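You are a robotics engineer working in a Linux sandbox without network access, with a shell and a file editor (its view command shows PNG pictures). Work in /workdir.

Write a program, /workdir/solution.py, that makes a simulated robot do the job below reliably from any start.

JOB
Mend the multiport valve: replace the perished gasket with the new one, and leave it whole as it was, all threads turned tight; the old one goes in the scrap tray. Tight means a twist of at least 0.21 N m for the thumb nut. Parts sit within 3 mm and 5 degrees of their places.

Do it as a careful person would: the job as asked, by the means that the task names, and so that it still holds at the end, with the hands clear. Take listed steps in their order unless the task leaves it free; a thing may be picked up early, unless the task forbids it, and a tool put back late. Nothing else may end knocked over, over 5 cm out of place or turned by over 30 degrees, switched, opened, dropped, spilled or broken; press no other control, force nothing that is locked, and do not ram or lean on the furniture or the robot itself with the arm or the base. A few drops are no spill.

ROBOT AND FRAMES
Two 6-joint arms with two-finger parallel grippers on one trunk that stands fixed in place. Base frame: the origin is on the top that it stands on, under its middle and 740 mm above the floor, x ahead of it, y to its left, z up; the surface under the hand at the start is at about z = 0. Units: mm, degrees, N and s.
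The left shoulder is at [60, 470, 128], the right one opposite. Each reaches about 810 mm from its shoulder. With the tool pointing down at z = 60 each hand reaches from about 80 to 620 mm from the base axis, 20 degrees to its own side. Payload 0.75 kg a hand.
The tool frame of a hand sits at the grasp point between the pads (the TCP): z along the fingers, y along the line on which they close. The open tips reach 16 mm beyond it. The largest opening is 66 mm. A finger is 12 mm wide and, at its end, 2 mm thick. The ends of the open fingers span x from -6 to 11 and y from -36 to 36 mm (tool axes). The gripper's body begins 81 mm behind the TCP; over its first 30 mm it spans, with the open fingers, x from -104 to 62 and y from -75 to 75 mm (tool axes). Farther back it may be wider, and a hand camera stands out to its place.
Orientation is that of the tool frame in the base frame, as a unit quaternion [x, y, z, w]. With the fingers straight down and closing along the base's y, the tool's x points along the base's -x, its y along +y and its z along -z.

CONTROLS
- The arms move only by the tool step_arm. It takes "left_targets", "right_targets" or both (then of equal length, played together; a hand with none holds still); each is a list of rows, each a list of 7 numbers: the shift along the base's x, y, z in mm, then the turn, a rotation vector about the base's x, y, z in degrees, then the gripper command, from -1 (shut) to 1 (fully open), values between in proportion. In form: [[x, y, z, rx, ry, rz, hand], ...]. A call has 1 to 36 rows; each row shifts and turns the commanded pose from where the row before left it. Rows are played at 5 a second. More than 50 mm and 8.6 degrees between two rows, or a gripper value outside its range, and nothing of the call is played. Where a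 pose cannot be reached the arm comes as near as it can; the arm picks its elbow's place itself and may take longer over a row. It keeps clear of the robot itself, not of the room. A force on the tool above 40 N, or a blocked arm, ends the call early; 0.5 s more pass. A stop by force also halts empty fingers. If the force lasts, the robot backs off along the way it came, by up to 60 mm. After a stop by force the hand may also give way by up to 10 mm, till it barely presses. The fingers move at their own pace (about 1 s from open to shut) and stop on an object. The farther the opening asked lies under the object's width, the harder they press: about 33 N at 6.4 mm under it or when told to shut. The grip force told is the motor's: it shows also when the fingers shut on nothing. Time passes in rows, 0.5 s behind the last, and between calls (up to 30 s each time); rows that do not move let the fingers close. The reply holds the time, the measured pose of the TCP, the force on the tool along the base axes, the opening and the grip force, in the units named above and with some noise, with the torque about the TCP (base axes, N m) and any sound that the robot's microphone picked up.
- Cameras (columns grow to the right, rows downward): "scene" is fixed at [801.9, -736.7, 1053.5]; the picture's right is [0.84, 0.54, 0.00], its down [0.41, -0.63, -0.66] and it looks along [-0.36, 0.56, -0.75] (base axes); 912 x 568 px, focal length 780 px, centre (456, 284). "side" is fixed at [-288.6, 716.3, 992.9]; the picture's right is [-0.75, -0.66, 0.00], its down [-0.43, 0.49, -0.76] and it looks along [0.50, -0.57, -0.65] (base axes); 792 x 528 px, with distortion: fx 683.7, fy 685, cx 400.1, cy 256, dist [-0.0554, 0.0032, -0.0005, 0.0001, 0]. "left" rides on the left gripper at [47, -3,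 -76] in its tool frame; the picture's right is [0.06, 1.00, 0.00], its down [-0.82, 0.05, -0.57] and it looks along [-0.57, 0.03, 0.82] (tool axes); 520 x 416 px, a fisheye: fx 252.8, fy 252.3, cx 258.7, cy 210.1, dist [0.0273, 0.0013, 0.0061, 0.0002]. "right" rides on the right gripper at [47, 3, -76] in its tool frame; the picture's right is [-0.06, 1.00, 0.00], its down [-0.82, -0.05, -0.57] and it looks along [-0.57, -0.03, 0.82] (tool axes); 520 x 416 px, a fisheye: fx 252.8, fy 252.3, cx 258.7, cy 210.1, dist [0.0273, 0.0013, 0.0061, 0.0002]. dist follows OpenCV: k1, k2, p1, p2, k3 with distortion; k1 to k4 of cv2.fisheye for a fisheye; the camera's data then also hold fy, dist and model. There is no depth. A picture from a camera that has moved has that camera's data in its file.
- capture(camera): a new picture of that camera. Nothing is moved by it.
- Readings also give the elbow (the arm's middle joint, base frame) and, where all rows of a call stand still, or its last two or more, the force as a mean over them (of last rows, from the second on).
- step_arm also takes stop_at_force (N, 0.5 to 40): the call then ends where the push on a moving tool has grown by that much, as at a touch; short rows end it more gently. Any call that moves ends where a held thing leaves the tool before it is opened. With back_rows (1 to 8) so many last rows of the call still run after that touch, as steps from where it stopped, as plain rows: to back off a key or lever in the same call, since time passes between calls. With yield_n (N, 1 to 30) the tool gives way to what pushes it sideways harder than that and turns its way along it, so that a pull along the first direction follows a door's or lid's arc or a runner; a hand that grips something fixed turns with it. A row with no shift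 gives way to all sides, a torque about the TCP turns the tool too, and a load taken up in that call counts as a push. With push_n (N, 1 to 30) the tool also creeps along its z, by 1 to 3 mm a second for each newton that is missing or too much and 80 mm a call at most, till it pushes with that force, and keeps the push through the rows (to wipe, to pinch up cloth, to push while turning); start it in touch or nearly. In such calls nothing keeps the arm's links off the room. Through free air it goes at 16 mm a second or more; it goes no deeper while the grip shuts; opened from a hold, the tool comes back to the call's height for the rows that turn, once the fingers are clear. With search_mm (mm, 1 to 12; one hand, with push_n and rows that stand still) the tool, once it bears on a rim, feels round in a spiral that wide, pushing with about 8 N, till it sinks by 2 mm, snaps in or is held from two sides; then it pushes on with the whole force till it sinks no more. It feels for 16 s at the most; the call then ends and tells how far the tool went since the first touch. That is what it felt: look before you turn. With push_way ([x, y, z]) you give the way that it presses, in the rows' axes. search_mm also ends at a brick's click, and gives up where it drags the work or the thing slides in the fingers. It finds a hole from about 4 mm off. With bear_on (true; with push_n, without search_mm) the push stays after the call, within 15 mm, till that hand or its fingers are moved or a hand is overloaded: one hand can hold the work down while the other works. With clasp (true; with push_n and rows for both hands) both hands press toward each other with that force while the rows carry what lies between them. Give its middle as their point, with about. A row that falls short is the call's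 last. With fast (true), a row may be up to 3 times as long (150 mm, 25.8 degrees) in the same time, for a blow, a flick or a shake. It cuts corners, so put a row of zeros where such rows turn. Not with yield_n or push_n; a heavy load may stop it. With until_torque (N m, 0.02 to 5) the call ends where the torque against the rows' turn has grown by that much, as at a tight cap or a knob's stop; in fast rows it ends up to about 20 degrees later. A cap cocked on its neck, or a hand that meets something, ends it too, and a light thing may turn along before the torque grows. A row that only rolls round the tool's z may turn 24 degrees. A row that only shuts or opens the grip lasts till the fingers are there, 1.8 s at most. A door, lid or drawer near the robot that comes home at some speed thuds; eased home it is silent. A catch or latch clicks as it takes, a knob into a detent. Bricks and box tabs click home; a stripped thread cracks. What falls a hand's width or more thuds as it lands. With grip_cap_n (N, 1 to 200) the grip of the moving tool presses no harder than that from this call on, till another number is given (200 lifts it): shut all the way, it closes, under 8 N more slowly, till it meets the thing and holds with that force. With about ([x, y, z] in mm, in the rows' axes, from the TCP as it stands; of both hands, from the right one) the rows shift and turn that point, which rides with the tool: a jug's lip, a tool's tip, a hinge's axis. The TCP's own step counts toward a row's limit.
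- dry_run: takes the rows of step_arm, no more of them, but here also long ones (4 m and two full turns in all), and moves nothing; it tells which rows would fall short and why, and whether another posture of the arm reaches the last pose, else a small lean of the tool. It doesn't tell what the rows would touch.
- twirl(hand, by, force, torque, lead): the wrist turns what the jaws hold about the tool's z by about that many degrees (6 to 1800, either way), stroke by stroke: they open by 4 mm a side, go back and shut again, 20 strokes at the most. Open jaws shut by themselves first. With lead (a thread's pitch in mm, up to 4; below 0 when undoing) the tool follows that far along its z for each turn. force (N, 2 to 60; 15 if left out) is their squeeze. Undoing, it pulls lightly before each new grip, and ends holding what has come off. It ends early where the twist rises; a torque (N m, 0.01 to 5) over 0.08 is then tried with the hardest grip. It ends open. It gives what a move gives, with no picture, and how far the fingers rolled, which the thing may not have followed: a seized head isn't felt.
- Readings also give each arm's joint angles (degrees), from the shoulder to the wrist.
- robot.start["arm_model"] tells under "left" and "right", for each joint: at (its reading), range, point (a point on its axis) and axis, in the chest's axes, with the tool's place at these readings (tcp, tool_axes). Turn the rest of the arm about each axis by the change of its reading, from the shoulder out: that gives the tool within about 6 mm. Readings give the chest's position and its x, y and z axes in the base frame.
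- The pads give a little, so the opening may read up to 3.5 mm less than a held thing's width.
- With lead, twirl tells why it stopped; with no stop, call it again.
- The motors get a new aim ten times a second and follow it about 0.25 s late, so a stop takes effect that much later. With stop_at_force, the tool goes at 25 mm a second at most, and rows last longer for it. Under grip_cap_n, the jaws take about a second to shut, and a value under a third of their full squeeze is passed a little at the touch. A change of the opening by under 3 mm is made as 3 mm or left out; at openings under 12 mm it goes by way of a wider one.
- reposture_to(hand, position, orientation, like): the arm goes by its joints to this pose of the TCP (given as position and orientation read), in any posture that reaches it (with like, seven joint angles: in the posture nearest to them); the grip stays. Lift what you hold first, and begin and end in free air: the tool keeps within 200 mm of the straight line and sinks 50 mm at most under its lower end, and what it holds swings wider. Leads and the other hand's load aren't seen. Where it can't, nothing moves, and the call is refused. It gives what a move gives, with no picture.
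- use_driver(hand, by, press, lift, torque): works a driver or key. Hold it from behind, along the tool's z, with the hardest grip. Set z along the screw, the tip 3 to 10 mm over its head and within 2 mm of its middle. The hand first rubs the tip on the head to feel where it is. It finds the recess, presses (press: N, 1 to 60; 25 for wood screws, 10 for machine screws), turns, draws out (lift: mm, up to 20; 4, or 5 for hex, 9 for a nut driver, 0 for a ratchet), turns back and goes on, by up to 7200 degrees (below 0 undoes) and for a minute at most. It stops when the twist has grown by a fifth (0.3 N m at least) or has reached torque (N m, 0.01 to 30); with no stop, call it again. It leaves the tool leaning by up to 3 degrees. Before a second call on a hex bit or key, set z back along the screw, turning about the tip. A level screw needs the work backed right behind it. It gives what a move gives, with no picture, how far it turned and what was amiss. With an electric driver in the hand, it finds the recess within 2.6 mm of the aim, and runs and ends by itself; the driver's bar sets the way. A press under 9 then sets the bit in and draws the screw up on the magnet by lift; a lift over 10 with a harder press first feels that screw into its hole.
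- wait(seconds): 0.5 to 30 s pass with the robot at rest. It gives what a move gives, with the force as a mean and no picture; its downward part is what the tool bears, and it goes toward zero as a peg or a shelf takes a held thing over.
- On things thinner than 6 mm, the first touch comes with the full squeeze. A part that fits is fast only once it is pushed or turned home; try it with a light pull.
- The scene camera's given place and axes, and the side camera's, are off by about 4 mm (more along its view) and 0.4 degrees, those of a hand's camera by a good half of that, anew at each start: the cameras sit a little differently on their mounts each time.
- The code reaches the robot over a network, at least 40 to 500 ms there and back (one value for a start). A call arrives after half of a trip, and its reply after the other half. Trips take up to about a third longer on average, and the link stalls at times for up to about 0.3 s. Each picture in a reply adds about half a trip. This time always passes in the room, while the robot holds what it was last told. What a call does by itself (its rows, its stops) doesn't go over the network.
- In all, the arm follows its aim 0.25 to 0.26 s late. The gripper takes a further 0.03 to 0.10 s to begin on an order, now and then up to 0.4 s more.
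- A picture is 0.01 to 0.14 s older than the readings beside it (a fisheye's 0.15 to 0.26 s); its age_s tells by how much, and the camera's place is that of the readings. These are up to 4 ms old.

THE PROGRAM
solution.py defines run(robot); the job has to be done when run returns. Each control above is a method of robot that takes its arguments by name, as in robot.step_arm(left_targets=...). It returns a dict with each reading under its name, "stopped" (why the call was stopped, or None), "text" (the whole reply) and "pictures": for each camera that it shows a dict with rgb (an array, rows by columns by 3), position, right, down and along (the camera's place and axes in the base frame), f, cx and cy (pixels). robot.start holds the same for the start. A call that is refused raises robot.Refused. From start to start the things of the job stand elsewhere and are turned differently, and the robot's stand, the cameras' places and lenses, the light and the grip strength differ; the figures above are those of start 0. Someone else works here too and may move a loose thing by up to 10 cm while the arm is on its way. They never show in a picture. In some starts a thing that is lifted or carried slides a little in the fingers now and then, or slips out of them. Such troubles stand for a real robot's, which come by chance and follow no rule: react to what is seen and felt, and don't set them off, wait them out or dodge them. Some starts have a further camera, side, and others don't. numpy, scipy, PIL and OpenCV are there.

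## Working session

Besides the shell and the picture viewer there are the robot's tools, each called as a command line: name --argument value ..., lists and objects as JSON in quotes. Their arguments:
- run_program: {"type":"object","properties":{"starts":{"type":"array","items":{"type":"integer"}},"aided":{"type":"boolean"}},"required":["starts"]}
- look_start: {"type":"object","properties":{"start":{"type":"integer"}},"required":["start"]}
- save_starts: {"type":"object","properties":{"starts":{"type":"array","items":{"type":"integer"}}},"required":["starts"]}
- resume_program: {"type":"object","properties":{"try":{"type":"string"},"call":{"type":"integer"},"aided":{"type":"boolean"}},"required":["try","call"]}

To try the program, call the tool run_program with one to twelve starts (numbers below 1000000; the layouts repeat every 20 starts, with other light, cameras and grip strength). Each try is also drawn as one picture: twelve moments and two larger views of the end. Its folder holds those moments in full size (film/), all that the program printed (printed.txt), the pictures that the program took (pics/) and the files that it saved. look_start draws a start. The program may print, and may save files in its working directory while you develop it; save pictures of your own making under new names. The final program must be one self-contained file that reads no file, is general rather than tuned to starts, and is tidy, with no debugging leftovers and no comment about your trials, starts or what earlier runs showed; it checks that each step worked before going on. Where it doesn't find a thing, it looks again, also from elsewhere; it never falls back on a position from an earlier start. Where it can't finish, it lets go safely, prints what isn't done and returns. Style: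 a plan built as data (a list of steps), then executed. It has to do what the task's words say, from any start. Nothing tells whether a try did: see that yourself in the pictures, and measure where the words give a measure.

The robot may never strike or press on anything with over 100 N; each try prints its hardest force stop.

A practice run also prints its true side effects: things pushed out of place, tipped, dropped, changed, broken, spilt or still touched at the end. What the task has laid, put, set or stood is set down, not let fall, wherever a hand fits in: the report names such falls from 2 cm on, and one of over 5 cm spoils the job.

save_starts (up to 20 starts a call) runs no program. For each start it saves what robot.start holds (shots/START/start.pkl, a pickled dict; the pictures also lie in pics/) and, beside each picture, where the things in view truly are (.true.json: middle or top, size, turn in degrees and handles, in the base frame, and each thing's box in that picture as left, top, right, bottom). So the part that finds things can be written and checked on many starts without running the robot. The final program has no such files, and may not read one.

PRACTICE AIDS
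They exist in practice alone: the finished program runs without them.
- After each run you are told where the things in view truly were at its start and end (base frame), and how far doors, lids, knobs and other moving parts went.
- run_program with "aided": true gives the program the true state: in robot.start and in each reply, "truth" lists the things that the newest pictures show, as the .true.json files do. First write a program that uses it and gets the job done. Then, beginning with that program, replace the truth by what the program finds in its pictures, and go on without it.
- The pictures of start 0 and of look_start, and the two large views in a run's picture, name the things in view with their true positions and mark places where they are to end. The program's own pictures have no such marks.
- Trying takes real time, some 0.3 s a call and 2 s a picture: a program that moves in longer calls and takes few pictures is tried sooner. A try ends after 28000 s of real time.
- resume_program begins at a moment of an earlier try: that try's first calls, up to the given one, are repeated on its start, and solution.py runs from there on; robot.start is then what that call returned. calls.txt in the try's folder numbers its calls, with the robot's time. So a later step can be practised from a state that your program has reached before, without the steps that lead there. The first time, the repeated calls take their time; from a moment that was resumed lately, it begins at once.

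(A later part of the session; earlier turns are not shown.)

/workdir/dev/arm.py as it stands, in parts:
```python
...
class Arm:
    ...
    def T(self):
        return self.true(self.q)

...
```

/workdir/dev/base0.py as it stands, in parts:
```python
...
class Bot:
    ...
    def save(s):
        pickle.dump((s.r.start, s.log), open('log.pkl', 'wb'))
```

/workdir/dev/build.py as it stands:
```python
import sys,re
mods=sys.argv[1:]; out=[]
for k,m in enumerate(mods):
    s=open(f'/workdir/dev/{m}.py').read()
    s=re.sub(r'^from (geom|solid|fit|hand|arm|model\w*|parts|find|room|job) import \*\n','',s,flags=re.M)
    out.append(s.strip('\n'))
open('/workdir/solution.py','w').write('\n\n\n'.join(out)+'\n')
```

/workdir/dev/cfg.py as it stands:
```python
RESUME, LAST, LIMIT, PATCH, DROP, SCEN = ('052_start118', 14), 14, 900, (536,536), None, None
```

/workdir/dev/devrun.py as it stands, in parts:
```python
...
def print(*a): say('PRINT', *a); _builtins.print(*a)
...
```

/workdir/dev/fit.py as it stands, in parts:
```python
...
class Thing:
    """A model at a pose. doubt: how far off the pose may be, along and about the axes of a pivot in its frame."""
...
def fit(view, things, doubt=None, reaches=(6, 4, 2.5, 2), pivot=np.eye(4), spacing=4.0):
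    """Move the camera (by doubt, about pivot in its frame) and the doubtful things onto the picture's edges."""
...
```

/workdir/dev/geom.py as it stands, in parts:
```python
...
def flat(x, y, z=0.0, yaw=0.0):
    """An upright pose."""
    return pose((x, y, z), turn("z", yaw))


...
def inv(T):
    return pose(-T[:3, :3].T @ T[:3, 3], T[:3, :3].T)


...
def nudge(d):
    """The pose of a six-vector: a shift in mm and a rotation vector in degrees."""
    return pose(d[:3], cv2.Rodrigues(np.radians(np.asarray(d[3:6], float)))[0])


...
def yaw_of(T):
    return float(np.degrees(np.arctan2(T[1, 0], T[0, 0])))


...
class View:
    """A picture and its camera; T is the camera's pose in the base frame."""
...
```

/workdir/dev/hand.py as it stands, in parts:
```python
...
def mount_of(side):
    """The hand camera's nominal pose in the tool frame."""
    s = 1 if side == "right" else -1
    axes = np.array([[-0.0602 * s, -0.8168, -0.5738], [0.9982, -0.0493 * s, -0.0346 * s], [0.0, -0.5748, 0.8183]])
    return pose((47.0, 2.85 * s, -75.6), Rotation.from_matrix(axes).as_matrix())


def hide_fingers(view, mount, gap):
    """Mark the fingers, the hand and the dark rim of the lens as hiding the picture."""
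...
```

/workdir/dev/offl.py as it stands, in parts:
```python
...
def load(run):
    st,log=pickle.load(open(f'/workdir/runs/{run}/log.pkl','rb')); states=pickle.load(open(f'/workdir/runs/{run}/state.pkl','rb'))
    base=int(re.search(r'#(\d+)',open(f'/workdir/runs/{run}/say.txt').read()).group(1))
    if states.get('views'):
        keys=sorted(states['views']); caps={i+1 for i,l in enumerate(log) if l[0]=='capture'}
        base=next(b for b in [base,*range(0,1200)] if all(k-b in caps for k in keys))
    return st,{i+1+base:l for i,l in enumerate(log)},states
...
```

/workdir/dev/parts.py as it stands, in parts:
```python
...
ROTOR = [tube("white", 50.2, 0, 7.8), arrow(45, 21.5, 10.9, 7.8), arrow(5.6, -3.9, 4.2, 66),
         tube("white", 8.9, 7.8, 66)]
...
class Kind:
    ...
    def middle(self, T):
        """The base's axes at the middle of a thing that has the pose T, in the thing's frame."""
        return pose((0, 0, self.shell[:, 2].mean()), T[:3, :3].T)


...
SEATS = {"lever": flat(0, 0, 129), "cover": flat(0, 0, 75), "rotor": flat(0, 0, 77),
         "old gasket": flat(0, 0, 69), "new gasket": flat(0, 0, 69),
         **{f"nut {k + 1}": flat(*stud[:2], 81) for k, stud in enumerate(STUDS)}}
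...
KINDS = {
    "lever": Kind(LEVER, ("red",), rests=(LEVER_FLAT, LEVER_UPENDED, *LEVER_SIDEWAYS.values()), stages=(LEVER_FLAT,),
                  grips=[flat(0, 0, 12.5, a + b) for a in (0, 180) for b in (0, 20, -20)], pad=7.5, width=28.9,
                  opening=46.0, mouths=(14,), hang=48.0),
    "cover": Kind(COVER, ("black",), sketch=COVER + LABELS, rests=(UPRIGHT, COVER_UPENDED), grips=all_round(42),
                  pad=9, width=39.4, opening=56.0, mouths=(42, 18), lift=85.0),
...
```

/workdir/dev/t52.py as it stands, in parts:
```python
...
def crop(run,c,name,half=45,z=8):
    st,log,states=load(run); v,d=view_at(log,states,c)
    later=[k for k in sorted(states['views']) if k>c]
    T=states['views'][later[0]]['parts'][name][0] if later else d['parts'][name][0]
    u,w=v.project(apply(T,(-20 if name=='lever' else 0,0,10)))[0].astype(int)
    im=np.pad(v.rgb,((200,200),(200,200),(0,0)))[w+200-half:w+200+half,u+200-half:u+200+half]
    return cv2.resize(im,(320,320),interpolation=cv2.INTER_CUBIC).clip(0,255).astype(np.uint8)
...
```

View /workdir/runs/055_start185/film.png

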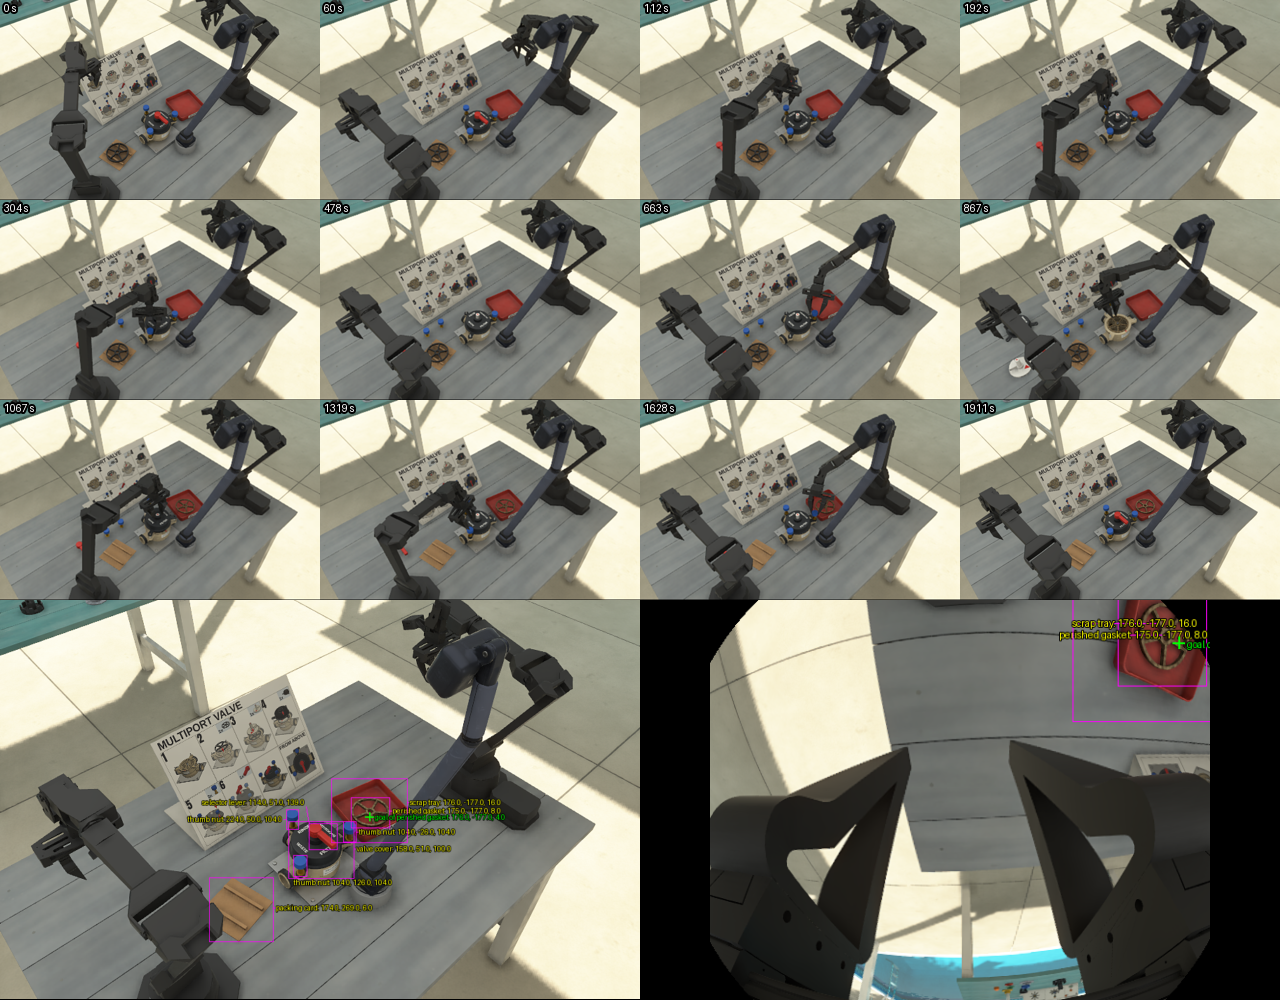

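run_program --starts '[188,189,190,191,192,193,194,195,196,197,198,199]'

```text
start 188: the program ran to its end; ended at 1931 s after 674 calls; force stops 0; side effects: none; picture: runs/056_start188/film.png
truly, at the start (base frame, mm): new gasket middle [182.0, 247.0, 16.0], turned -64.0 degrees; valve cover middle [158.0, 50.0, 100.0], turned -90.0 degrees; thumb nut middle [224.0, 50.0, 104.0], turned -90.0 degrees; thumb nut middle [105.0, 126.0, 104.0], turned -90.0 degrees; thumb nut middle [105.0, -26.0, 104.0], turned -90.0 degrees; selector lever middle [114.0, 50.0, 139.0], turned -90.0 degrees; valve scrap top [209.0, -268.0, 4.0], turned -115.0 degrees; leaflet middle [444.0, 165.0, 133.0], turned -93.0 degrees; packing card middle [182.0, 247.0, 6.0], turned -74.0 degrees; scrap tray middle [209.0, -268.0, 16.0], turned -115.0 degrees
truly, at the end (base frame, mm): new gasket middle [140.0, 51.0, 73.0], turned -90.0 degrees; valve cover middle [157.0, 50.0, 100.0], turned -90.0 degrees; thumb nut middle [224.0, 50.0, 104.0], turned -126.0 degrees; thumb nut middle [104.0, 126.0, 104.0], turned -144.0 degrees; thumb nut middle [104.0, -26.0, 104.0], turned -125.0 degrees; selector lever middle [114.0, 51.0, 139.0], turned -91.0 degrees; perished gasket middle [209.0, -270.0, 8.0], turned -30.0 degrees; valve scrap top [209.0, -268.0, 4.0], turned -115.0 degrees; scrap tray middle [209.0, -268.0, 16.0], turned -115.0 degrees; packing card middle [183.0, 244.0, 6.0], turned -74.0 degrees; leaflet middle [444.0, 165.0, 133.0], turned -93.0 degrees
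The valve is whole again, with the new gasket in it; the old one is in the tray.

start 189: the program ran to its end; ended at 1945 s after 773 calls; force stops 0; side effects: none; picture: runs/056_start189/film.png
truly, at the start (base frame, mm): new gasket middle [209.0, 221.0, 16.0], turned -93.0 degrees; valve cover middle [158.0, 50.0, 100.0], turned -90.0 degrees; thumb nut middle [224.0, 50.0, 104.0], turned -90.0 degrees; thumb nut middle [105.0, 126.0, 104.0], turned -90.0 degrees; thumb nut middle [105.0, -26.0, 104.0], turned -90.0 degrees; selector lever middle [114.0, 50.0, 139.0], turned -90.0 degrees; valve scrap top [167.0, -203.0, 4.0], turned -62.0 degrees; leaflet middle [474.0, 114.0, 133.0], turned -75.0 degrees; packing card middle [209.0, 221.0, 6.0], turned -103.0 degrees; scrap tray middle [167.0, -203.0, 16.0], turned -62.0 degrees
truly, at the end (base frame, mm): new gasket middle [139.0, 50.0, 73.0], turned -90.0 degrees; valve cover middle [158.0, 50.0, 100.0], turned -90.0 degrees; thumb nut middle [224.0, 50.0, 104.0], turned 170.0 degrees; thumb nut middle [104.0, 126.0, 104.0], turned -152.0 degrees; thumb nut middle [104.0, -26.0, 104.0], turned 86.0 degrees; selector lever middle [115.0, 50.0, 139.0], turned -91.0 degrees; perished gasket middle [167.0, -203.0, 8.0], turned -31.0 degrees; valve scrap top [167.0, -203.0, 4.0], turned -62.0 degrees; packing card middle [209.0, 222.0, 6.0], turned -103.0 degrees; scrap tray middle [167.0, -203.0, 16.0], turned -62.0 degrees
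fit_in lever: the lever does not sit in its place
The valve is whole again, with the new gasket in it; the old one is in the tray.

start 190: the program ran to its end; ended at 1717 s after 654 calls; force stops 0; side effects: none; picture: runs/056_start190/film.png
truly, at the start (base frame, mm): new gasket middle [248.0, 274.0, 16.0], turned -75.0 degrees; valve cover middle [308.0, 0.0, 100.0], turned -90.0 degrees; thumb nut middle [374.0, 0.0, 104.0], turned -90.0 degrees; thumb nut middle [255.0, 76.0, 104.0], turned -90.0 degrees; thumb nut middle [254.0, -76.0, 104.0], turned -90.0 degrees; selector lever middle [264.0, 0.0, 139.0], turned -90.0 degrees; valve scrap top [287.0, -323.0, 4.0], turned -84.0 degrees; packing card middle [248.0, 274.0, 6.0], turned -85.0 degrees; scrap tray middle [287.0, -323.0, 16.0], turned -84.0 degrees; leaflet middle [596.0, -3.0, 133.0], turned -94.0 degrees
truly, at the end (base frame, mm): new gasket middle [291.0, 0.0, 73.0], turned -90.0 degrees; valve rotor middle [290.0, 0.0, 110.0], turned -90.0 degrees; valve cover middle [308.0, 1.0, 100.0], turned -90.0 degrees; thumb nut middle [374.0, 0.0, 104.0], turned -136.0 degrees; thumb nut middle [255.0, 76.0, 104.0], turned -121.0 degrees; thumb nut middle [254.0, -76.0, 104.0], turned -131.0 degrees; selector lever middle [264.0, 0.0, 139.0], turned -90.0 degrees; perished gasket middle [287.0, -323.0, 8.0], turned -90.0 degrees; valve scrap top [287.0, -322.0, 4.0], turned -84.0 degrees; scrap tray middle [287.0, -322.0, 16.0], turned -84.0 degrees; packing card middle [248.0, 274.0, 6.0], turned -85.0 degrees
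The valve is whole again, with the new gasket in it; the old one is in the tray.

start 191: the program ran to its end; ended at 1638 s after 634 calls; force stops 0; side effects: none; picture: runs/056_start191/film.png
truly, at the start (base frame, mm): new gasket middle [277.0, 148.0, 16.0], turned -50.0 degrees; valve cover middle [308.0, -50.0, 100.0], turned -90.0 degrees; thumb nut middle [374.0, -50.0, 104.0], turned -90.0 degrees; thumb nut middle [255.0, 26.0, 104.0], turned -90.0 degrees; thumb nut middle [254.0, -126.0, 104.0], turned -90.0 degrees; selector lever middle [264.0, -50.0, 139.0], turned -90.0 degrees; valve scrap top [407.0, -218.0, 4.0], turned -58.0 degrees; packing card middle [277.0, 148.0, 6.0], turned -60.0 degrees; scrap tray middle [407.0, -218.0, 16.0], turned -58.0 degrees; leaflet middle [642.0, 0.0, 133.0], turned -93.0 degrees
truly, at the end (base frame, mm): new gasket middle [290.0, -49.0, 73.0], turned -18.0 degrees; valve rotor middle [290.0, -51.0, 110.0], turned -90.0 degrees; valve cover middle [307.0, -51.0, 100.0], turned -90.0 degrees; thumb nut middle [374.0, -50.0, 104.0], turned -136.0 degrees; thumb nut middle [255.0, 26.0, 104.0], turned -146.0 degrees; thumb nut middle [254.0, -126.0, 104.0], turned -140.0 degrees; selector lever middle [264.0, -51.0, 139.0], turned -90.0 degrees; perished gasket middle [406.0, -219.0, 8.0], turned -90.0 degrees; valve scrap top [407.0, -218.0, 4.0], turned -58.0 degrees; scrap tray middle [407.0, -218.0, 16.0], turned -58.0 degrees; packing card middle [277.0, 148.0, 6.0], turned -60.0 degrees
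The valve is whole again, with the new gasket in it; the old one is in the tray.

start 192: the program ran to its end; ended at 1703 s after 650 calls; force stops 0; side effects: none; picture: runs/056_start192/film.png
truly, at the start (base frame, mm): new gasket middle [218.0, 253.0, 16.0], turned -75.0 degrees; valve cover middle [208.0, 0.0, 100.0], turned -90.0 degrees; thumb nut middle [274.0, 0.0, 104.0], turned -90.0 degrees; thumb nut middle [155.0, 76.0, 104.0], turned -90.0 degrees; thumb nut middle [155.0, -76.0, 104.0], turned -90.0 degrees; selector lever middle [164.0, 0.0, 139.0], turned -90.0 degrees; valve scrap top [198.0, -307.0, 4.0], turned -113.0 degrees; packing card middle [218.0, 253.0, 6.0], turned -85.0 degrees; scrap tray middle [198.0, -307.0, 16.0], turned -113.0 degrees; leaflet middle [538.0, 10.0, 133.0], turned -77.0 degrees
truly, at the end (base frame, mm): new gasket middle [191.0, 1.0, 73.0], turned -90.0 degrees; valve rotor middle [190.0, -1.0, 110.0], turned -90.0 degrees; valve cover middle [208.0, -1.0, 100.0], turned -90.0 degrees; thumb nut middle [274.0, 0.0, 104.0], turned -169.0 degrees; thumb nut middle [155.0, 76.0, 104.0], turned 77.0 degrees; thumb nut middle [154.0, -76.0, 104.0], turned -98.0 degrees; selector lever middle [164.0, -1.0, 139.0], turned -90.0 degrees; perished gasket middle [198.0, -308.0, 8.0], turned -120.0 degrees; valve scrap top [199.0, -306.0, 4.0], turned -113.0 degrees; scrap tray middle [199.0, -306.0, 16.0], turned -113.0 degrees; packing card middle [218.0, 253.0, 6.0], turned -85.0 degrees
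The valve is whole again, with the new gasket in it; the old one is in the tray.

start 193: the program ran to its end; ended at 1727 s after 632 calls; force stops 0; side effects: none; picture: runs/056_start193/film.png
truly, at the start (base frame, mm): new gasket middle [260.0, 120.0, 16.0], turned -61.0 degrees; valve cover middle [258.0, -50.0, 100.0], turned -90.0 degrees; thumb nut middle [324.0, -50.0, 104.0], turned -90.0 degrees; thumb nut middle [205.0, 26.0, 104.0], turned -90.0 degrees; thumb nut middle [204.0, -126.0, 104.0], turned -90.0 degrees; selector lever middle [214.0, -50.0, 139.0], turned -90.0 degrees; valve scrap top [276.0, -277.0, 4.0], turned -128.0 degrees; packing card middle [260.0, 120.0, 6.0], turned -71.0 degrees; scrap tray middle [276.0, -277.0, 16.0], turned -128.0 degrees; leaflet middle [568.0, 47.0, 133.0], turned -91.0 degrees
truly, at the end (base frame, mm): new gasket middle [240.0, -50.0, 73.0], turned -91.0 degrees; valve rotor middle [240.0, -50.0, 110.0], turned -90.0 degrees; valve cover middle [259.0, -50.0, 100.0], turned -90.0 degrees; thumb nut middle [324.0, -50.0, 104.0], turned -148.0 degrees; thumb nut middle [205.0, 26.0, 104.0], turned -141.0 degrees; thumb nut middle [204.0, -126.0, 104.0], turned -134.0 degrees; selector lever middle [215.0, -51.0, 139.0], turned -90.0 degrees; perished gasket middle [276.0, -277.0, 8.0], turned -120.0 degrees; valve scrap top [276.0, -277.0, 4.0], turned -128.0 degrees; scrap tray middle [276.0, -277.0, 16.0], turned -128.0 degrees
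The valve is whole again, with the new gasket in it; the old one is in the tray.

start 194: the program ran to its end; ended at 1822 s after 697 calls; force stops 0; side effects: none; picture: runs/056_start194/film.png
truly, at the start (base frame, mm): new gasket middle [203.0, 236.0, 16.0], turned -105.0 degrees; valve cover middle [258.0, -50.0, 100.0], turned -90.0 degrees; thumb nut middle [324.0, -50.0, 104.0], turned -90.0 degrees; thumb nut middle [205.0, 26.0, 104.0], turned -90.0 degrees; thumb nut middle [204.0, -126.0, 104.0], turned -90.0 degrees; selector lever middle [214.0, -50.0, 139.0], turned -90.0 degrees; valve scrap top [251.0, -262.0, 4.0], turned -77.0 degrees; scrap tray middle [251.0, -262.0, 16.0], turned -77.0 degrees; leaflet middle [536.0, 39.0, 133.0], turned -98.0 degrees; packing card middle [203.0, 236.0, 6.0], turned -115.0 degrees
truly, at the end (base frame, mm): new gasket middle [240.0, -51.0, 73.0], turned -89.0 degrees; valve rotor middle [240.0, -51.0, 110.0], turned -84.0 degrees; valve cover middle [258.0, -51.0, 100.0], turned -90.0 degrees; thumb nut middle [324.0, -50.0, 104.0], turned -145.0 degrees; thumb nut middle [205.0, 26.0, 104.0], turned -149.0 degrees; thumb nut middle [204.0, -126.0, 104.0], turned 31.0 degrees; selector lever middle [214.0, -51.0, 139.0], turned -89.0 degrees; perished gasket middle [252.0, -260.0, 8.0], turned -120.0 degrees; valve scrap top [252.0, -261.0, 4.0], turned -77.0 degrees; scrap tray middle [252.0, -261.0, 16.0], turned -77.0 degrees; packing card middle [204.0, 236.0, 6.0], turned -115.0 degrees
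park nut 3: stopped in row 32 (right hand): the held thing left the tool; the commanded pose is now the measured one
The valve is whole again, with the new gasket in it; the old one is in the tray.

start 195: the program ran to its end; ended at 1809 s after 642 calls; force stops 0; side effects: none; picture: runs/056_start195/film.png
truly, at the start (base frame, mm): new gasket middle [228.0, 228.0, 16.0], turned -78.0 degrees; valve cover middle [208.0, -50.0, 100.0], turned -90.0 degrees; thumb nut middle [274.0, -50.0, 104.0], turned -90.0 degrees; thumb nut middle [155.0, 26.0, 104.0], turned -90.0 degrees; thumb nut middle [154.0, -126.0, 104.0], turned -90.0 degrees; selector lever middle [164.0, -50.0, 139.0], turned -90.0 degrees; valve scrap top [259.0, -288.0, 4.0], turned -101.0 degrees; scrap tray middle [259.0, -288.0, 16.0], turned -101.0 degrees; packing card middle [228.0, 228.0, 6.0], turned -88.0 degrees; leaflet middle [542.0, 12.0, 133.0], turned -78.0 degrees
truly, at the end (base frame, mm): new gasket middle [190.0, -50.0, 73.0], turned -93.0 degrees; valve rotor middle [190.0, -50.0, 110.0], turned -90.0 degrees; valve cover middle [208.0, -51.0, 100.0], turned -90.0 degrees; thumb nut middle [274.0, -50.0, 104.0], turned -129.0 degrees; thumb nut middle [155.0, 26.0, 104.0], turned 131.0 degrees; thumb nut middle [154.0, -126.0, 104.0], turned -175.0 degrees; selector lever middle [164.0, -50.0, 139.0], turned -90.0 degrees; perished gasket middle [260.0, -288.0, 8.0], turned -120.0 degrees; valve scrap top [259.0, -289.0, 4.0], turned -101.0 degrees; scrap tray middle [259.0, -289.0, 16.0], turned -101.0 degrees; packing card middle [231.0, 228.0, 6.0], turned -88.0 degrees
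The valve is whole again, with the new gasket in it; the old one is in the tray.

start 196: the program ran to its end; ended at 1713 s after 623 calls; force stops 0; side effects: none; picture: runs/056_start196/film.png
truly, at the start (base frame, mm): new gasket middle [389.0, 191.0, 16.0], turned -75.0 degrees; valve cover middle [258.0, -50.0, 100.0], turned -90.0 degrees; thumb nut middle [324.0, -50.0, 104.0], turned -90.0 degrees; thumb nut middle [205.0, 26.0, 104.0], turned -90.0 degrees; thumb nut middle [204.0, -126.0, 104.0], turned -90.0 degrees; selector lever middle [214.0, -50.0, 139.0], turned -90.0 degrees; valve scrap top [243.0, -305.0, 4.0], turned -102.0 degrees; scrap tray middle [243.0, -305.0, 16.0], turned -102.0 degrees; packing card middle [389.0, 191.0, 6.0], turned -85.0 degrees; leaflet middle [596.0, -26.0, 133.0], turned -94.0 degrees
truly, at the end (base frame, mm): new gasket middle [241.0, -50.0, 73.0], turned -90.0 degrees; valve rotor middle [240.0, -50.0, 110.0], turned -90.0 degrees; valve cover middle [258.0, -51.0, 100.0], turned -90.0 degrees; thumb nut middle [324.0, -50.0, 104.0], turned -144.0 degrees; thumb nut middle [205.0, 26.0, 104.0], turned -113.0 degrees; thumb nut middle [204.0, -126.0, 104.0], turned -120.0 degrees; selector lever middle [214.0, -51.0, 139.0], turned -90.0 degrees; perished gasket middle [243.0, -306.0, 8.0], turned -120.0 degrees; valve scrap top [244.0, -304.0, 4.0], turned -102.0 degrees; scrap tray middle [244.0, -304.0, 16.0], turned -102.0 degrees; packing card middle [389.0, 192.0, 6.0], turned -85.0 degrees
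The valve is whole again, with the new gasket in it; the old one is in the tray.

start 197: the program ran to its end; ended at 2045 s after 720 calls; force stops 1, the hardest at 46 N; side effects: none; picture: runs/056_start197/film.png
truly, at the start (base frame, mm): new gasket middle [300.0, 174.0, 16.0], turned -72.0 degrees; valve cover middle [208.0, 0.0, 100.0], turned -90.0 degrees; thumb nut middle [274.0, 0.0, 104.0], turned -90.0 degrees; thumb nut middle [155.0, 76.0, 104.0], turned -90.0 degrees; thumb nut middle [155.0, -76.0, 104.0], turned -90.0 degrees; selector lever middle [164.0, 0.0, 139.0], turned -90.0 degrees; valve scrap top [238.0, -224.0, 4.0], turned -100.0 degrees; packing card middle [300.0, 174.0, 6.0], turned -82.0 degrees; scrap tray middle [238.0, -224.0, 16.0], turned -100.0 degrees; leaflet middle [542.0, 66.0, 133.0], turned -92.0 degrees
truly, at the end (base frame, mm): new gasket middle [190.0, -1.0, 73.0], turned -90.0 degrees; valve cover middle [208.0, -1.0, 100.0], turned -90.0 degrees; thumb nut middle [274.0, 0.0, 104.0], turned -106.0 degrees; thumb nut middle [154.0, 76.0, 104.0], turned 137.0 degrees; thumb nut middle [154.0, -76.0, 104.0], turned -50.0 degrees; selector lever middle [164.0, 0.0, 139.0], turned -90.0 degrees; perished gasket middle [236.0, -225.0, 8.0], turned -134.0 degrees; valve scrap top [238.0, -223.0, 4.0], turned -100.0 degrees; scrap tray middle [238.0, -223.0, 16.0], turned -100.0 degrees; packing card middle [300.0, 175.0, 6.0], turned -81.0 degrees
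fit_in cover: stopped in row 2 (left hand): the force on the tool passed its limit at 46 N (the readings are from after the stop); the commanded pose is now the measured one
The valve is whole again, with the new gasket in it; the old one is in the tray.

start 198: the program ran to its end; ended at 1881 s after 648 calls; force stops 0; side effects: none; picture: runs/056_start198/film.png
truly, at the start (base frame, mm): new gasket middle [249.0, 257.0, 16.0], turned -44.0 degrees; valve cover middle [308.0, 0.0, 100.0], turned -90.0 degrees; thumb nut middle [374.0, 0.0, 104.0], turned -90.0 degrees; thumb nut middle [255.0, 76.0, 104.0], turned -90.0 degrees; thumb nut middle [254.0, -76.0, 104.0], turned -90.0 degrees; selector lever middle [264.0, 0.0, 139.0], turned -90.0 degrees; valve scrap top [303.0, -222.0, 4.0], turned -70.0 degrees; packing card middle [249.0, 257.0, 6.0], turned -54.0 degrees; scrap tray middle [303.0, -222.0, 16.0], turned -70.0 degrees; leaflet middle [629.0, 18.0, 133.0], turned -92.0 degrees
truly, at the end (base frame, mm): new gasket middle [291.0, -1.0, 73.0], turned -18.0 degrees; valve cover middle [308.0, -1.0, 100.0], turned -90.0 degrees; thumb nut middle [374.0, 0.0, 104.0], turned -120.0 degrees; thumb nut middle [255.0, 76.0, 104.0], turned -142.0 degrees; thumb nut middle [254.0, -76.0, 104.0], turned -143.0 degrees; selector lever middle [265.0, -1.0, 139.0], turned -90.0 degrees; perished gasket middle [302.0, -223.0, 8.0], turned -75.0 degrees; valve scrap top [303.0, -222.0, 4.0], turned -70.0 degrees; packing card middle [249.0, 257.0, 6.0], turned -54.0 degrees; scrap tray middle [303.0, -222.0, 16.0], turned -70.0 degrees
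The valve is whole again, with the new gasket in it; the old one is in the tray.

start 199: the program ran to its end; ended at 1623 s after 621 calls; force stops 0; side effects: none; picture: runs/056_start199/film.png
truly, at the start (base frame, mm): new gasket middle [395.0, 296.0, 16.0], turned -80.0 degrees; valve cover middle [258.0, 50.0, 100.0], turned -90.0 degrees; thumb nut middle [324.0, 50.0, 104.0], turned -90.0 degrees; thumb nut middle [205.0, 126.0, 104.0], turned -90.0 degrees; thumb nut middle [204.0, -26.0, 104.0], turned -90.0 degrees; selector lever middle [215.0, 50.0, 139.0], turned -90.0 degrees; valve scrap top [297.0, -265.0, 4.0], turned -86.0 degrees; packing card middle [395.0, 296.0, 6.0], turned -90.0 degrees; scrap tray middle [297.0, -265.0, 16.0], turned -86.0 degrees; leaflet middle [585.0, -35.0, 133.0], turned -94.0 degrees
truly, at the end (base frame, mm): new gasket middle [240.0, 49.0, 73.0], turned -89.0 degrees; valve cover middle [257.0, 50.0, 100.0], turned -90.0 degrees; thumb nut middle [324.0, 50.0, 104.0], turned -134.0 degrees; thumb nut middle [205.0, 126.0, 104.0], turned -128.0 degrees; thumb nut middle [204.0, -26.0, 104.0], turned -163.0 degrees; selector lever middle [214.0, 51.0, 139.0], turned -90.0 degrees; perished gasket middle [295.0, -265.0, 8.0], turned -90.0 degrees; valve scrap top [298.0, -264.0, 4.0], turned -86.0 degrees; scrap tray middle [298.0, -264.0, 16.0], turned -86.0 degrees; packing card middle [395.0, 296.0, 6.0], turned -90.0 degrees
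The valve is whole again, with the new gasket in it; the old one is in the tray.
```

```bash
cd /workdir/runs; ls 056_start194 | head -20; tail -52 056_start194/calls.txt | awk '{printf "%s:%s:%s ", $1,$2,substr($4,1,4)}'; echo; ls 056_start194/pics | grep png | tail -14 | tr '\n' ' '; echo; for d in 047_* 048_* 052_*; do grep -A1 -E "step 2[012] " $d/say.txt >/dev/null || continue; echo "$d $(sed -n '/step 20 /,$p' $d/say.txt | grep -E "rotor moved|lever moved|==== step" | sed -E 's/.*step ([0-9]+).*/|\1/; s/ *(rotor|lever) moved.*\] (y-?[0-9]+) t[0-9.]+ (true \[.*\] (y-?[0-9]+) t.*|unseen)/\1\2\/\4/; s/rotor/R/; s/lever/L/; s/y//g' | tr '\n' ' ')"; done | cut -c1-170
```

```text
calls.txt
film
film.png
pics
printed.txt
solution.py
646:1709.9:step 647:1712.1:step 648:1720.8:step 649:1722.9:step 650:1731.9:step 651:1734.2:step 652:1741.7:step 653:1742.9:step 654:1743.8:step 655:1746.7:step 656:1747.8:step 657:1750.3:step 658:1750.5:capt 659:1755.1:step 660:1755.3:capt 661:1762.8:step 662:1763.0:capt 663:1765.1:step 664:1766.4:step 665:1767.9:step 666:1768.8:step 667:1770.3:step 668:1771.7:step 669:1774.2:step 670:1777.1:step 671:1777.3:capt 672:1782.4:step 673:1782.6:capt 674:1786.9:step 675:1787.1:capt 676:1789.2:step 677:1790.6:step 678:1792.1:step 679:1793.4:step 680:1794.5:step 681:1795.6:step 682:1796.9:step 683:1798.2:step 684:1799.5:step 685:1800.8:step 686:1801.8:step 687:1803.1:step 688:1806.6:step 689:1807.9:step 690:1808.0:capt 691:1809.9:step 692:1811.2:step 693:1813.7:step 694:1813.8:capt 695:1816.7:step 696:1816.8:capt 697:1822.0:step 
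666_right.png 668_right.png 675_right.png 679_right.png 681_right.png 718_right.png 720_right.png 722_right.png 731_right.png 733_right.png 735_right.png 750_right.png 754_right.png 756_right.png 
047_start124 |20 R-0/0 |21 L1/1 L1/2 L-0/0 L-0/0 L-0/0 L0/0 |22 L0/0 |23 
047_start125 |20 R-0/0 |21 L-0/0 L-1/0 L-2/-2 L-0/0 L-0/0 L-1/-1 |22 L-1/-1 |23 
047_start126 |20 R0/1 |21 L-46/-45 L-45/-45 L-2/-1 L-1/0 L-1/0 L-1/0 |22 L-1/0 |23 
047_start127 |20 R-0/0 |21 L1/0 L1/1 L0/0 L0/0 L1/1 L1/1 |22 L1/1 |23 
047_start130 |20 R-0/0 |21 L2/2 L1/2 L0/2 L1/1 L0/0 L0/0 |22 L0/0 |23 
047_start131 |20 R0/0 |21 L46/46 L44/45 L-0/1 L0/2 L1/2 L2/2 |22 L2/2 |23 
047_start132 |20 R-0/1 |21 L46/46 L47/47 L-1/0 L-1/0 L-1/0 L2/3 |22 L3/3 L-1/0 L-1/0 |23 
047_start133 |20 R1/0 |21 L1/1 L3/4 L0/0 L1/0 L0/0 L0/0 |22 L0/0 |23 
047_start134 |20 R-0/0 |21 L1/1 L1/2 L-0/0 L-0/0 L0/0 L0/0 |22 L0/0 |23 
047_start135 |20 R-0/1 |21 L1/0 L-1/-1 L0/0 L0/0 L0/0 L1/0 |22 L0/0 |23 
048_start136 |20 R-0/0 |21 L1/1 L1/2 L0/1 L0/0 L0/0 L0/0 |22 L0/0 |23 
048_start137 |20 R0/0 |21 L-46/-46 L-46/-46 L-1/-1 L-0/0 L-0/0 L-2/-2 |22 L-2/-2 |23 
048_start138 |20 R-0/-1 |21 L-2/-1 L-1/-2 L-6/-6 L0/0 L-0/0 L-0/0 |22 L-1/0 |23 
048_start139 |20 R0/0 |21 L-46/-46 L-46/-47 L-4/-4 L-1/0 L-0/0 L-0/0 |22 L0/0 |23 
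048_start140 |20 R-0/0 |21 L-46/-46 L-45/-46 L-0/0 L-1/0 L-1/-1 L-2/-2 |22 L-2/-2 |23 
048_start141 |20 R-0/0 |21 L-1/0 L-1/-1 L0/0 L0/0 L0/0 L-0/0 |22 L-0/0 |23 
048_start142 |20 R0/0 |21 L92/91 L91/91 L0/1 L0/1 L0/1 L1/1 |22 L1/1 |23 
048_start143 |20 R-0/0 |21 L1/0 L-1/-1 L1/1 L0/0 L0/0 L1/0 |22 L1/0 |23 
048_start145 |20 R-1/0 |21 L-0/0 L1/1 L0/0 L-1/-1 L-0/0 L-1/0 |22 L-1/0 |23 
048_start148 |20 R-1/-1 |21 L45/46 L46/47 L-1/0 L-1/0 L-1/0 L-1/0 |22 L-1/0 |23 
048_start149 |20 R0/1 |21 L-1/-1 L-0/0 L1/0 L0/0 L0/0 L-0/-1 |22 L-0/-1 |23 
048_start151 |20 R0/1 |21 L47/47 L47/47 L1/1 L0/0 L0/0 L3/2 |22 L3/2 L0/0 L0/0 |23 
052_start107 |20 R0/0 |21 L1/0 L-1/0 L0/1 L-0/0 L0/1 L1/1 |22 L1/1 |23 
052_start110 |20 R-0/0 |21 L46/46 L46/46 L0/0 L-0/0 L-0/0 L-0/0 |22 L-0/0 |23 
052_start111 |20 R-0/0 |21 L46/46 L45/46 L-0/0 L0/0 L0/0 L0/0 |22 L0/0 |23 
052_start112 |20 R1/0 |21 L46/46 L45/45 L0/0 L1/0 L0/0 L0/0 |22 L0/0 |23 
052_start113 |20 R0/-1 |21 L1/1 L1/1 L124/124 L125/125 L0/0 L1/1 L0/1 L1/1 |22 L1/1 |23 
052_start114 |20 R0/0 |21 L0/-1 L0/0 L4/3 L1/0 L1/0 L0/-1 |22 L0/-1 |23 
052_start115 |20 R0/0 |21 L1/1 L0/1 L-0/0 L-0/0 L0/1 L0/1 |22 L0/1 |23 
052_start116 |20 R0/1 |21 L1/1 L0/1 L-0/0 L1/1 L0/0 L0/0 |22 L0/0 |23 
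052_start118 |20 R0/0 |21 L163/163 L163/163 L1/0 L-0/-1 L-0/-1 L-1/-1 |22 L-1/-1 |23 
```

```bash
cd /workdir/runs/056_start194/pics; ls | grep png | sort -n | tail -12 | tr '\n' ' '; python3 - <<'E'
import glob, json, numpy as np
from PIL import Image
fs=sorted(glob.glob('*.png'),key=lambda f:int(f.split('_')[0]))[-9:]
W=Image.new('RGB',(1440,1200))
for k,f in enumerate(fs):
    im=Image.open(f).crop((140,110,380,310)).resize((480,400),Image.LANCZOS); W.paste(im,(480*(k%3),400*(k//3)))
    j=json.load(open(f[:-4]+'.json')); print(f,j['position'],np.degrees(np.arctan2(j['right'][1],j['right'][0])).round(1))
W.save('/tmp/v.png')
E
```

```text
675_right.png 679_right.png 681_right.png 718_right.png 720_right.png 722_right.png 731_right.png 733_right.png 735_right.png 750_right.png 754_right.png 756_right.png 718_right.png [186.0, -170.0, 234.0] 153.4
720_right.png [216.9, -87.6, 253.8] 148.2
722_right.png [439.3, -320.7, 130.0] 109.2
731_right.png [438.8, -320.4, 179.9] 109.0
733_right.png [204.0, -61.9, 309.7] 108.8
735_right.png [202.7, -65.0, 237.9] 108.7
750_right.png [199.1, -66.4, 217.6] 108.2
754_right.png [199.6, -64.8, 253.5] 108.4
756_right.png [200.2, -65.0, 262.1] 109.6
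```

View /tmp/v.png

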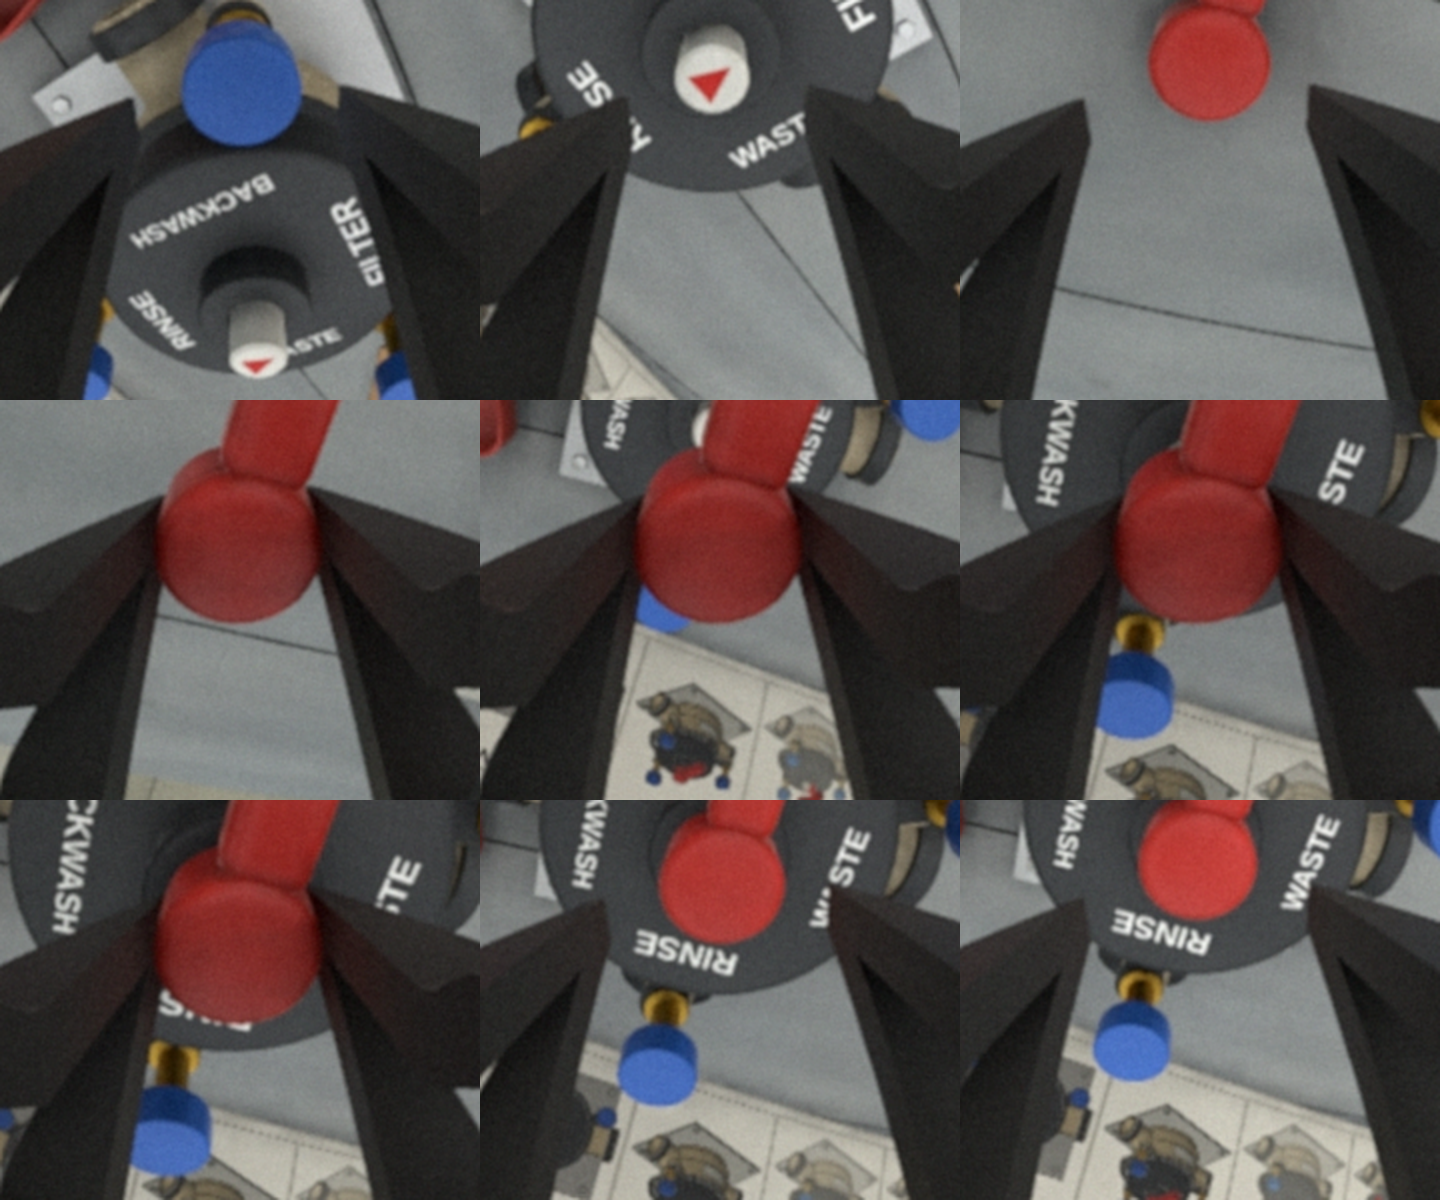

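```bash
cd /workdir/dev; cat > t77.py <<'E'
from offl import *
import json, glob
from PIL import Image
def pic(f):
    p=json.load(open(f[:-4]+'.json')); p['rgb']=np.array(Image.open(f).convert('RGB')); return p
def measure(f,V,gap=36,names=('cover','nut 1','nut 2','nut 3')):
    side='right' if 'right' in f else 'left'; best=None; rng=np.random.default_rng(0); p=pic(f)
    for k in range(14):
        v=View(p); mount=mount_of(side); hide_fingers(v,mount,gap)
        v.T=v.T@inv(mount)@nudge(rng.normal(0,1,6)*[5,5,4,2.5,2.5,2.5]*(k>0))@mount
        th=[Thing(KINDS['body'].solids,V)]+[Thing(KINDS[n].solids,V@SEATS[n],(.8,.8,.4,.3,.3,1.5)) for n in names]
        r=Thing(ROTOR,V@SEATS['rotor'],(.8,.8,.4,.3,.3,1.5),pivot=KINDS['rotor'].middle(np.eye(4)))
        fit(v,th+[r],[12,12,8,4,4,4],(24,16,12,8,5,3,2),inv(mount)); s=sum(t.seen for t in th+[r])
        if best is None or s>best[0]: best=(s,v,th,r)
    s,v,th,r=best; out=[]
    for d in (1.5,4,12):
        r=Thing(ROTOR,V@SEATS['rotor'],(.8,.8,.4,.3,.3,d),pivot=KINDS['rotor'].middle(np.eye(4)))
        fit(v,th+[r],[2,2,2,.7,.7,.7],(10,6,4,2.5,2),inv(mount)); out.append(f'{d}: {yaw_of(r.T):.1f} ({r.seen}/{r.support:.2f})')
    return s,f'body {th[0].seen}/{th[0].support:.2f}',out
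if __name__=='__main__':
    print(measure('/workdir/runs/056_start194/pics/720_right.png',flat(240,-50)))
    fs=sorted(glob.glob('/workdir/runs/055_start187/pics/*.png'),key=lambda f:int(f.split('/')[-1].split('_')[0]))[-10:]
    print([f.split('/')[-1] for f in fs]); print(measure(fs[-8],flat(290,0)))
E
OMP_NUM_THREADS=1 python3 t77.py
```

```text
(384, 'body 161/0.96', ['1.5: 0.1 (49/0.92)', '4: 0.8 (50/0.96)', '12: 5.0 (52/0.99)'])
['635_right.png', '676_right.png', '678_right.png', '681_right.png', '692_right.png', '694_right.png', '696_right.png', '708_right.png', '712_right.png', '714_right.png']
(381, 'body 152/0.94', ['1.5: 0.0 (52/0.90)', '4: 0.4 (53/0.92)', '12: 3.4 (52/0.90)'])
```

```bash
cd /workdir; ls dev | head -150; cat dev/t77.py; cat dev/mk.sh; cat dev/final.sh; wc -l dev/{geom,solid,fit,hand,parts,find,arm,room,job}.py
```

```text
D1.pkl
D2.pkl
arm.py
arm_old.py
arm_v3.py
arm_v6.py
arm_v7.py
arm_v8.py
arm_v9.py
base0.py
build.py
calib.py
calls.py
cfg.py
data.py
devrun.py
draw.py
ed.py
final.sh
find.py
find_v5.py
find_v6.py
find_v7.py
find_v8.py
find_v9.py
fingerfit.pkl
fingers.pkl
fit.py
fit_old.py
fit_v3.py
geom.py
geom_v8.py
geom_v9.py
hand.py
hand_v1.py
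harness.py
head.txt
job.py
job_v1.py
job_v2.py
job_v3.py
job_v4.py
job_v5.py
job_v6.py
job_v7.py
job_v8.py
job_v9.py
kin.pkl
lagan.py
lagan2.py
mk.sh
mkr.sh
model0.py
model1.py
model2.py
mont.py
offl.py
ov.py
parts.py
parts_v5.py
parts_v6.py
parts_v7.py
parts_v8.py
parts_v9.py
room.py
room_v1.py
room_v2.py
room_v3.py
room_v5.py
room_v6.py
room_v7.py
room_v8.py
room_v9.py
sets.pkl
show.py
sim_look.py
solid.py
solid_v3.py
t1.py
t10.py
t11.py
t12.py
t13.py
t14.py
t15.py
t16.py
t17.py
t2.py
t20.py
t21.py
t22.py
t23.py
t24.py
t25.py
t26.py
t27.py
t28.py
t29.py
t3.py
t30.py
t31.py
t32.py
t33.py
t34.py
t35.py
t36.py
t37.py
t38.py
t39.py
t4.py
t40.py
t41.py
t42.py
t43.py
t44.py
t45.py
t46.py
t47.py
t48.py
t49.py
t5.py
t50.py
t51.py
t52.py
t53.py
t54.py
t55.py
t56.py
t57.py
t58.py
t59.py
t6.py
t60.py
t61.py
t62.py
t63.py
t64.py
t65.py
t66.py
t67.py
t68.py
t69.py
t7.py
t70.py
t71.py
t72.py
t73.py
t74.py
t75.py
t76.py
from offl import *
import json, glob
from PIL import Image
def pic(f):
    p=json.load(open(f[:-4]+'.json')); p['rgb']=np.array(Image.open(f).convert('RGB')); return p
def measure(f,V,gap=36,names=('cover','nut 1','nut 2','nut 3')):
    side='right' if 'right' in f else 'left'; best=None; rng=np.random.default_rng(0); p=pic(f)
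    for k in range(14):
        v=View(p); mount=mount_of(side); hide_fingers(v,mount,gap)
        v.T=v.T@inv(mount)@nudge(rng.normal(0,1,6)*[5,5,4,2.5,2.5,2.5]*(k>0))@mount
        th=[Thing(KINDS['body'].solids,V)]+[Thing(KINDS[n].solids,V@SEATS[n],(.8,.8,.4,.3,.3,1.5)) for n in names]
        r=Thing(ROTOR,V@SEATS['rotor'],(.8,.8,.4,.3,.3,1.5),pivot=KINDS['rotor'].middle(np.eye(4)))
        fit(v,th+[r],[12,12,8,4,4,4],(24,16,12,8,5,3,2),inv(mount)); s=sum(t.seen for t in th+[r])
        if best is None or s>best[0]: best=(s,v,th,r)
    s,v,th,r=best; out=[]
    for d in (1.5,4,12):
        r=Thing(ROTOR,V@SEATS['rotor'],(.8,.8,.4,.3,.3,d),pivot=KINDS['rotor'].middle(np.eye(4)))
        fit(v,th+[r],[2,2,2,.7,.7,.7],(10,6,4,2.5,2),inv(mount)); out.append(f'{d}: {yaw_of(r.T):.1f} ({r.seen}/{r.support:.2f})')
    return s,f'body {th[0].seen}/{th[0].support:.2f}',out
if __name__=='__main__':
    print(measure('/workdir/runs/056_start194/pics/720_right.png',flat(240,-50)))
    fs=sorted(glob.glob('/workdir/runs/055_start187/pics/*.png'),key=lambda f:int(f.split('/')[-1].split('_')[0]))[-10:]
    print([f.split('/')[-1] for f in fs]); print(measure(fs[-8],flat(290,0)))
#!/bin/bash
# usage: mk.sh LAST [RUN STEP]
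cd /workdir
R=None; [ -n "$2" ] && R="('$2', $3)"
echo "RESUME, LAST, LIMIT, PATCH, DROP, SCEN = $R, $1, ${LIMIT:-4000}, ${PATCH:-None}, ${DROP:-None}, ${SCEN:-None}" > dev/cfg.py
python3 dev/build.py geom solid fit hand parts find arm room job harness cfg devrun && python3 -c "import solution"
[ -n "$2" ] && python3 -c "import pickle; print('call', pickle.load(open('/workdir/runs/$2/state.pkl','rb'))[$3]['call'])"
true
#!/bin/bash
cd /workdir
python3 dev/build.py geom solid fit hand parts find arm room job
(cat dev/head.txt; grep -v '# DEV$' solution.py) > /tmp/sol.py && mv /tmp/sol.py solution.py
python3 -c "import solution" && wc solution.py
awk 'length>125' solution.py | wc -l
   132 dev/geom.py
   143 dev/solid.py
   137 dev/fit.py
    77 dev/hand.py
   153 dev/parts.py
   226 dev/find.py
   271 dev/arm.py
   220 dev/room.py
   706 dev/job.py
  2065 total
```

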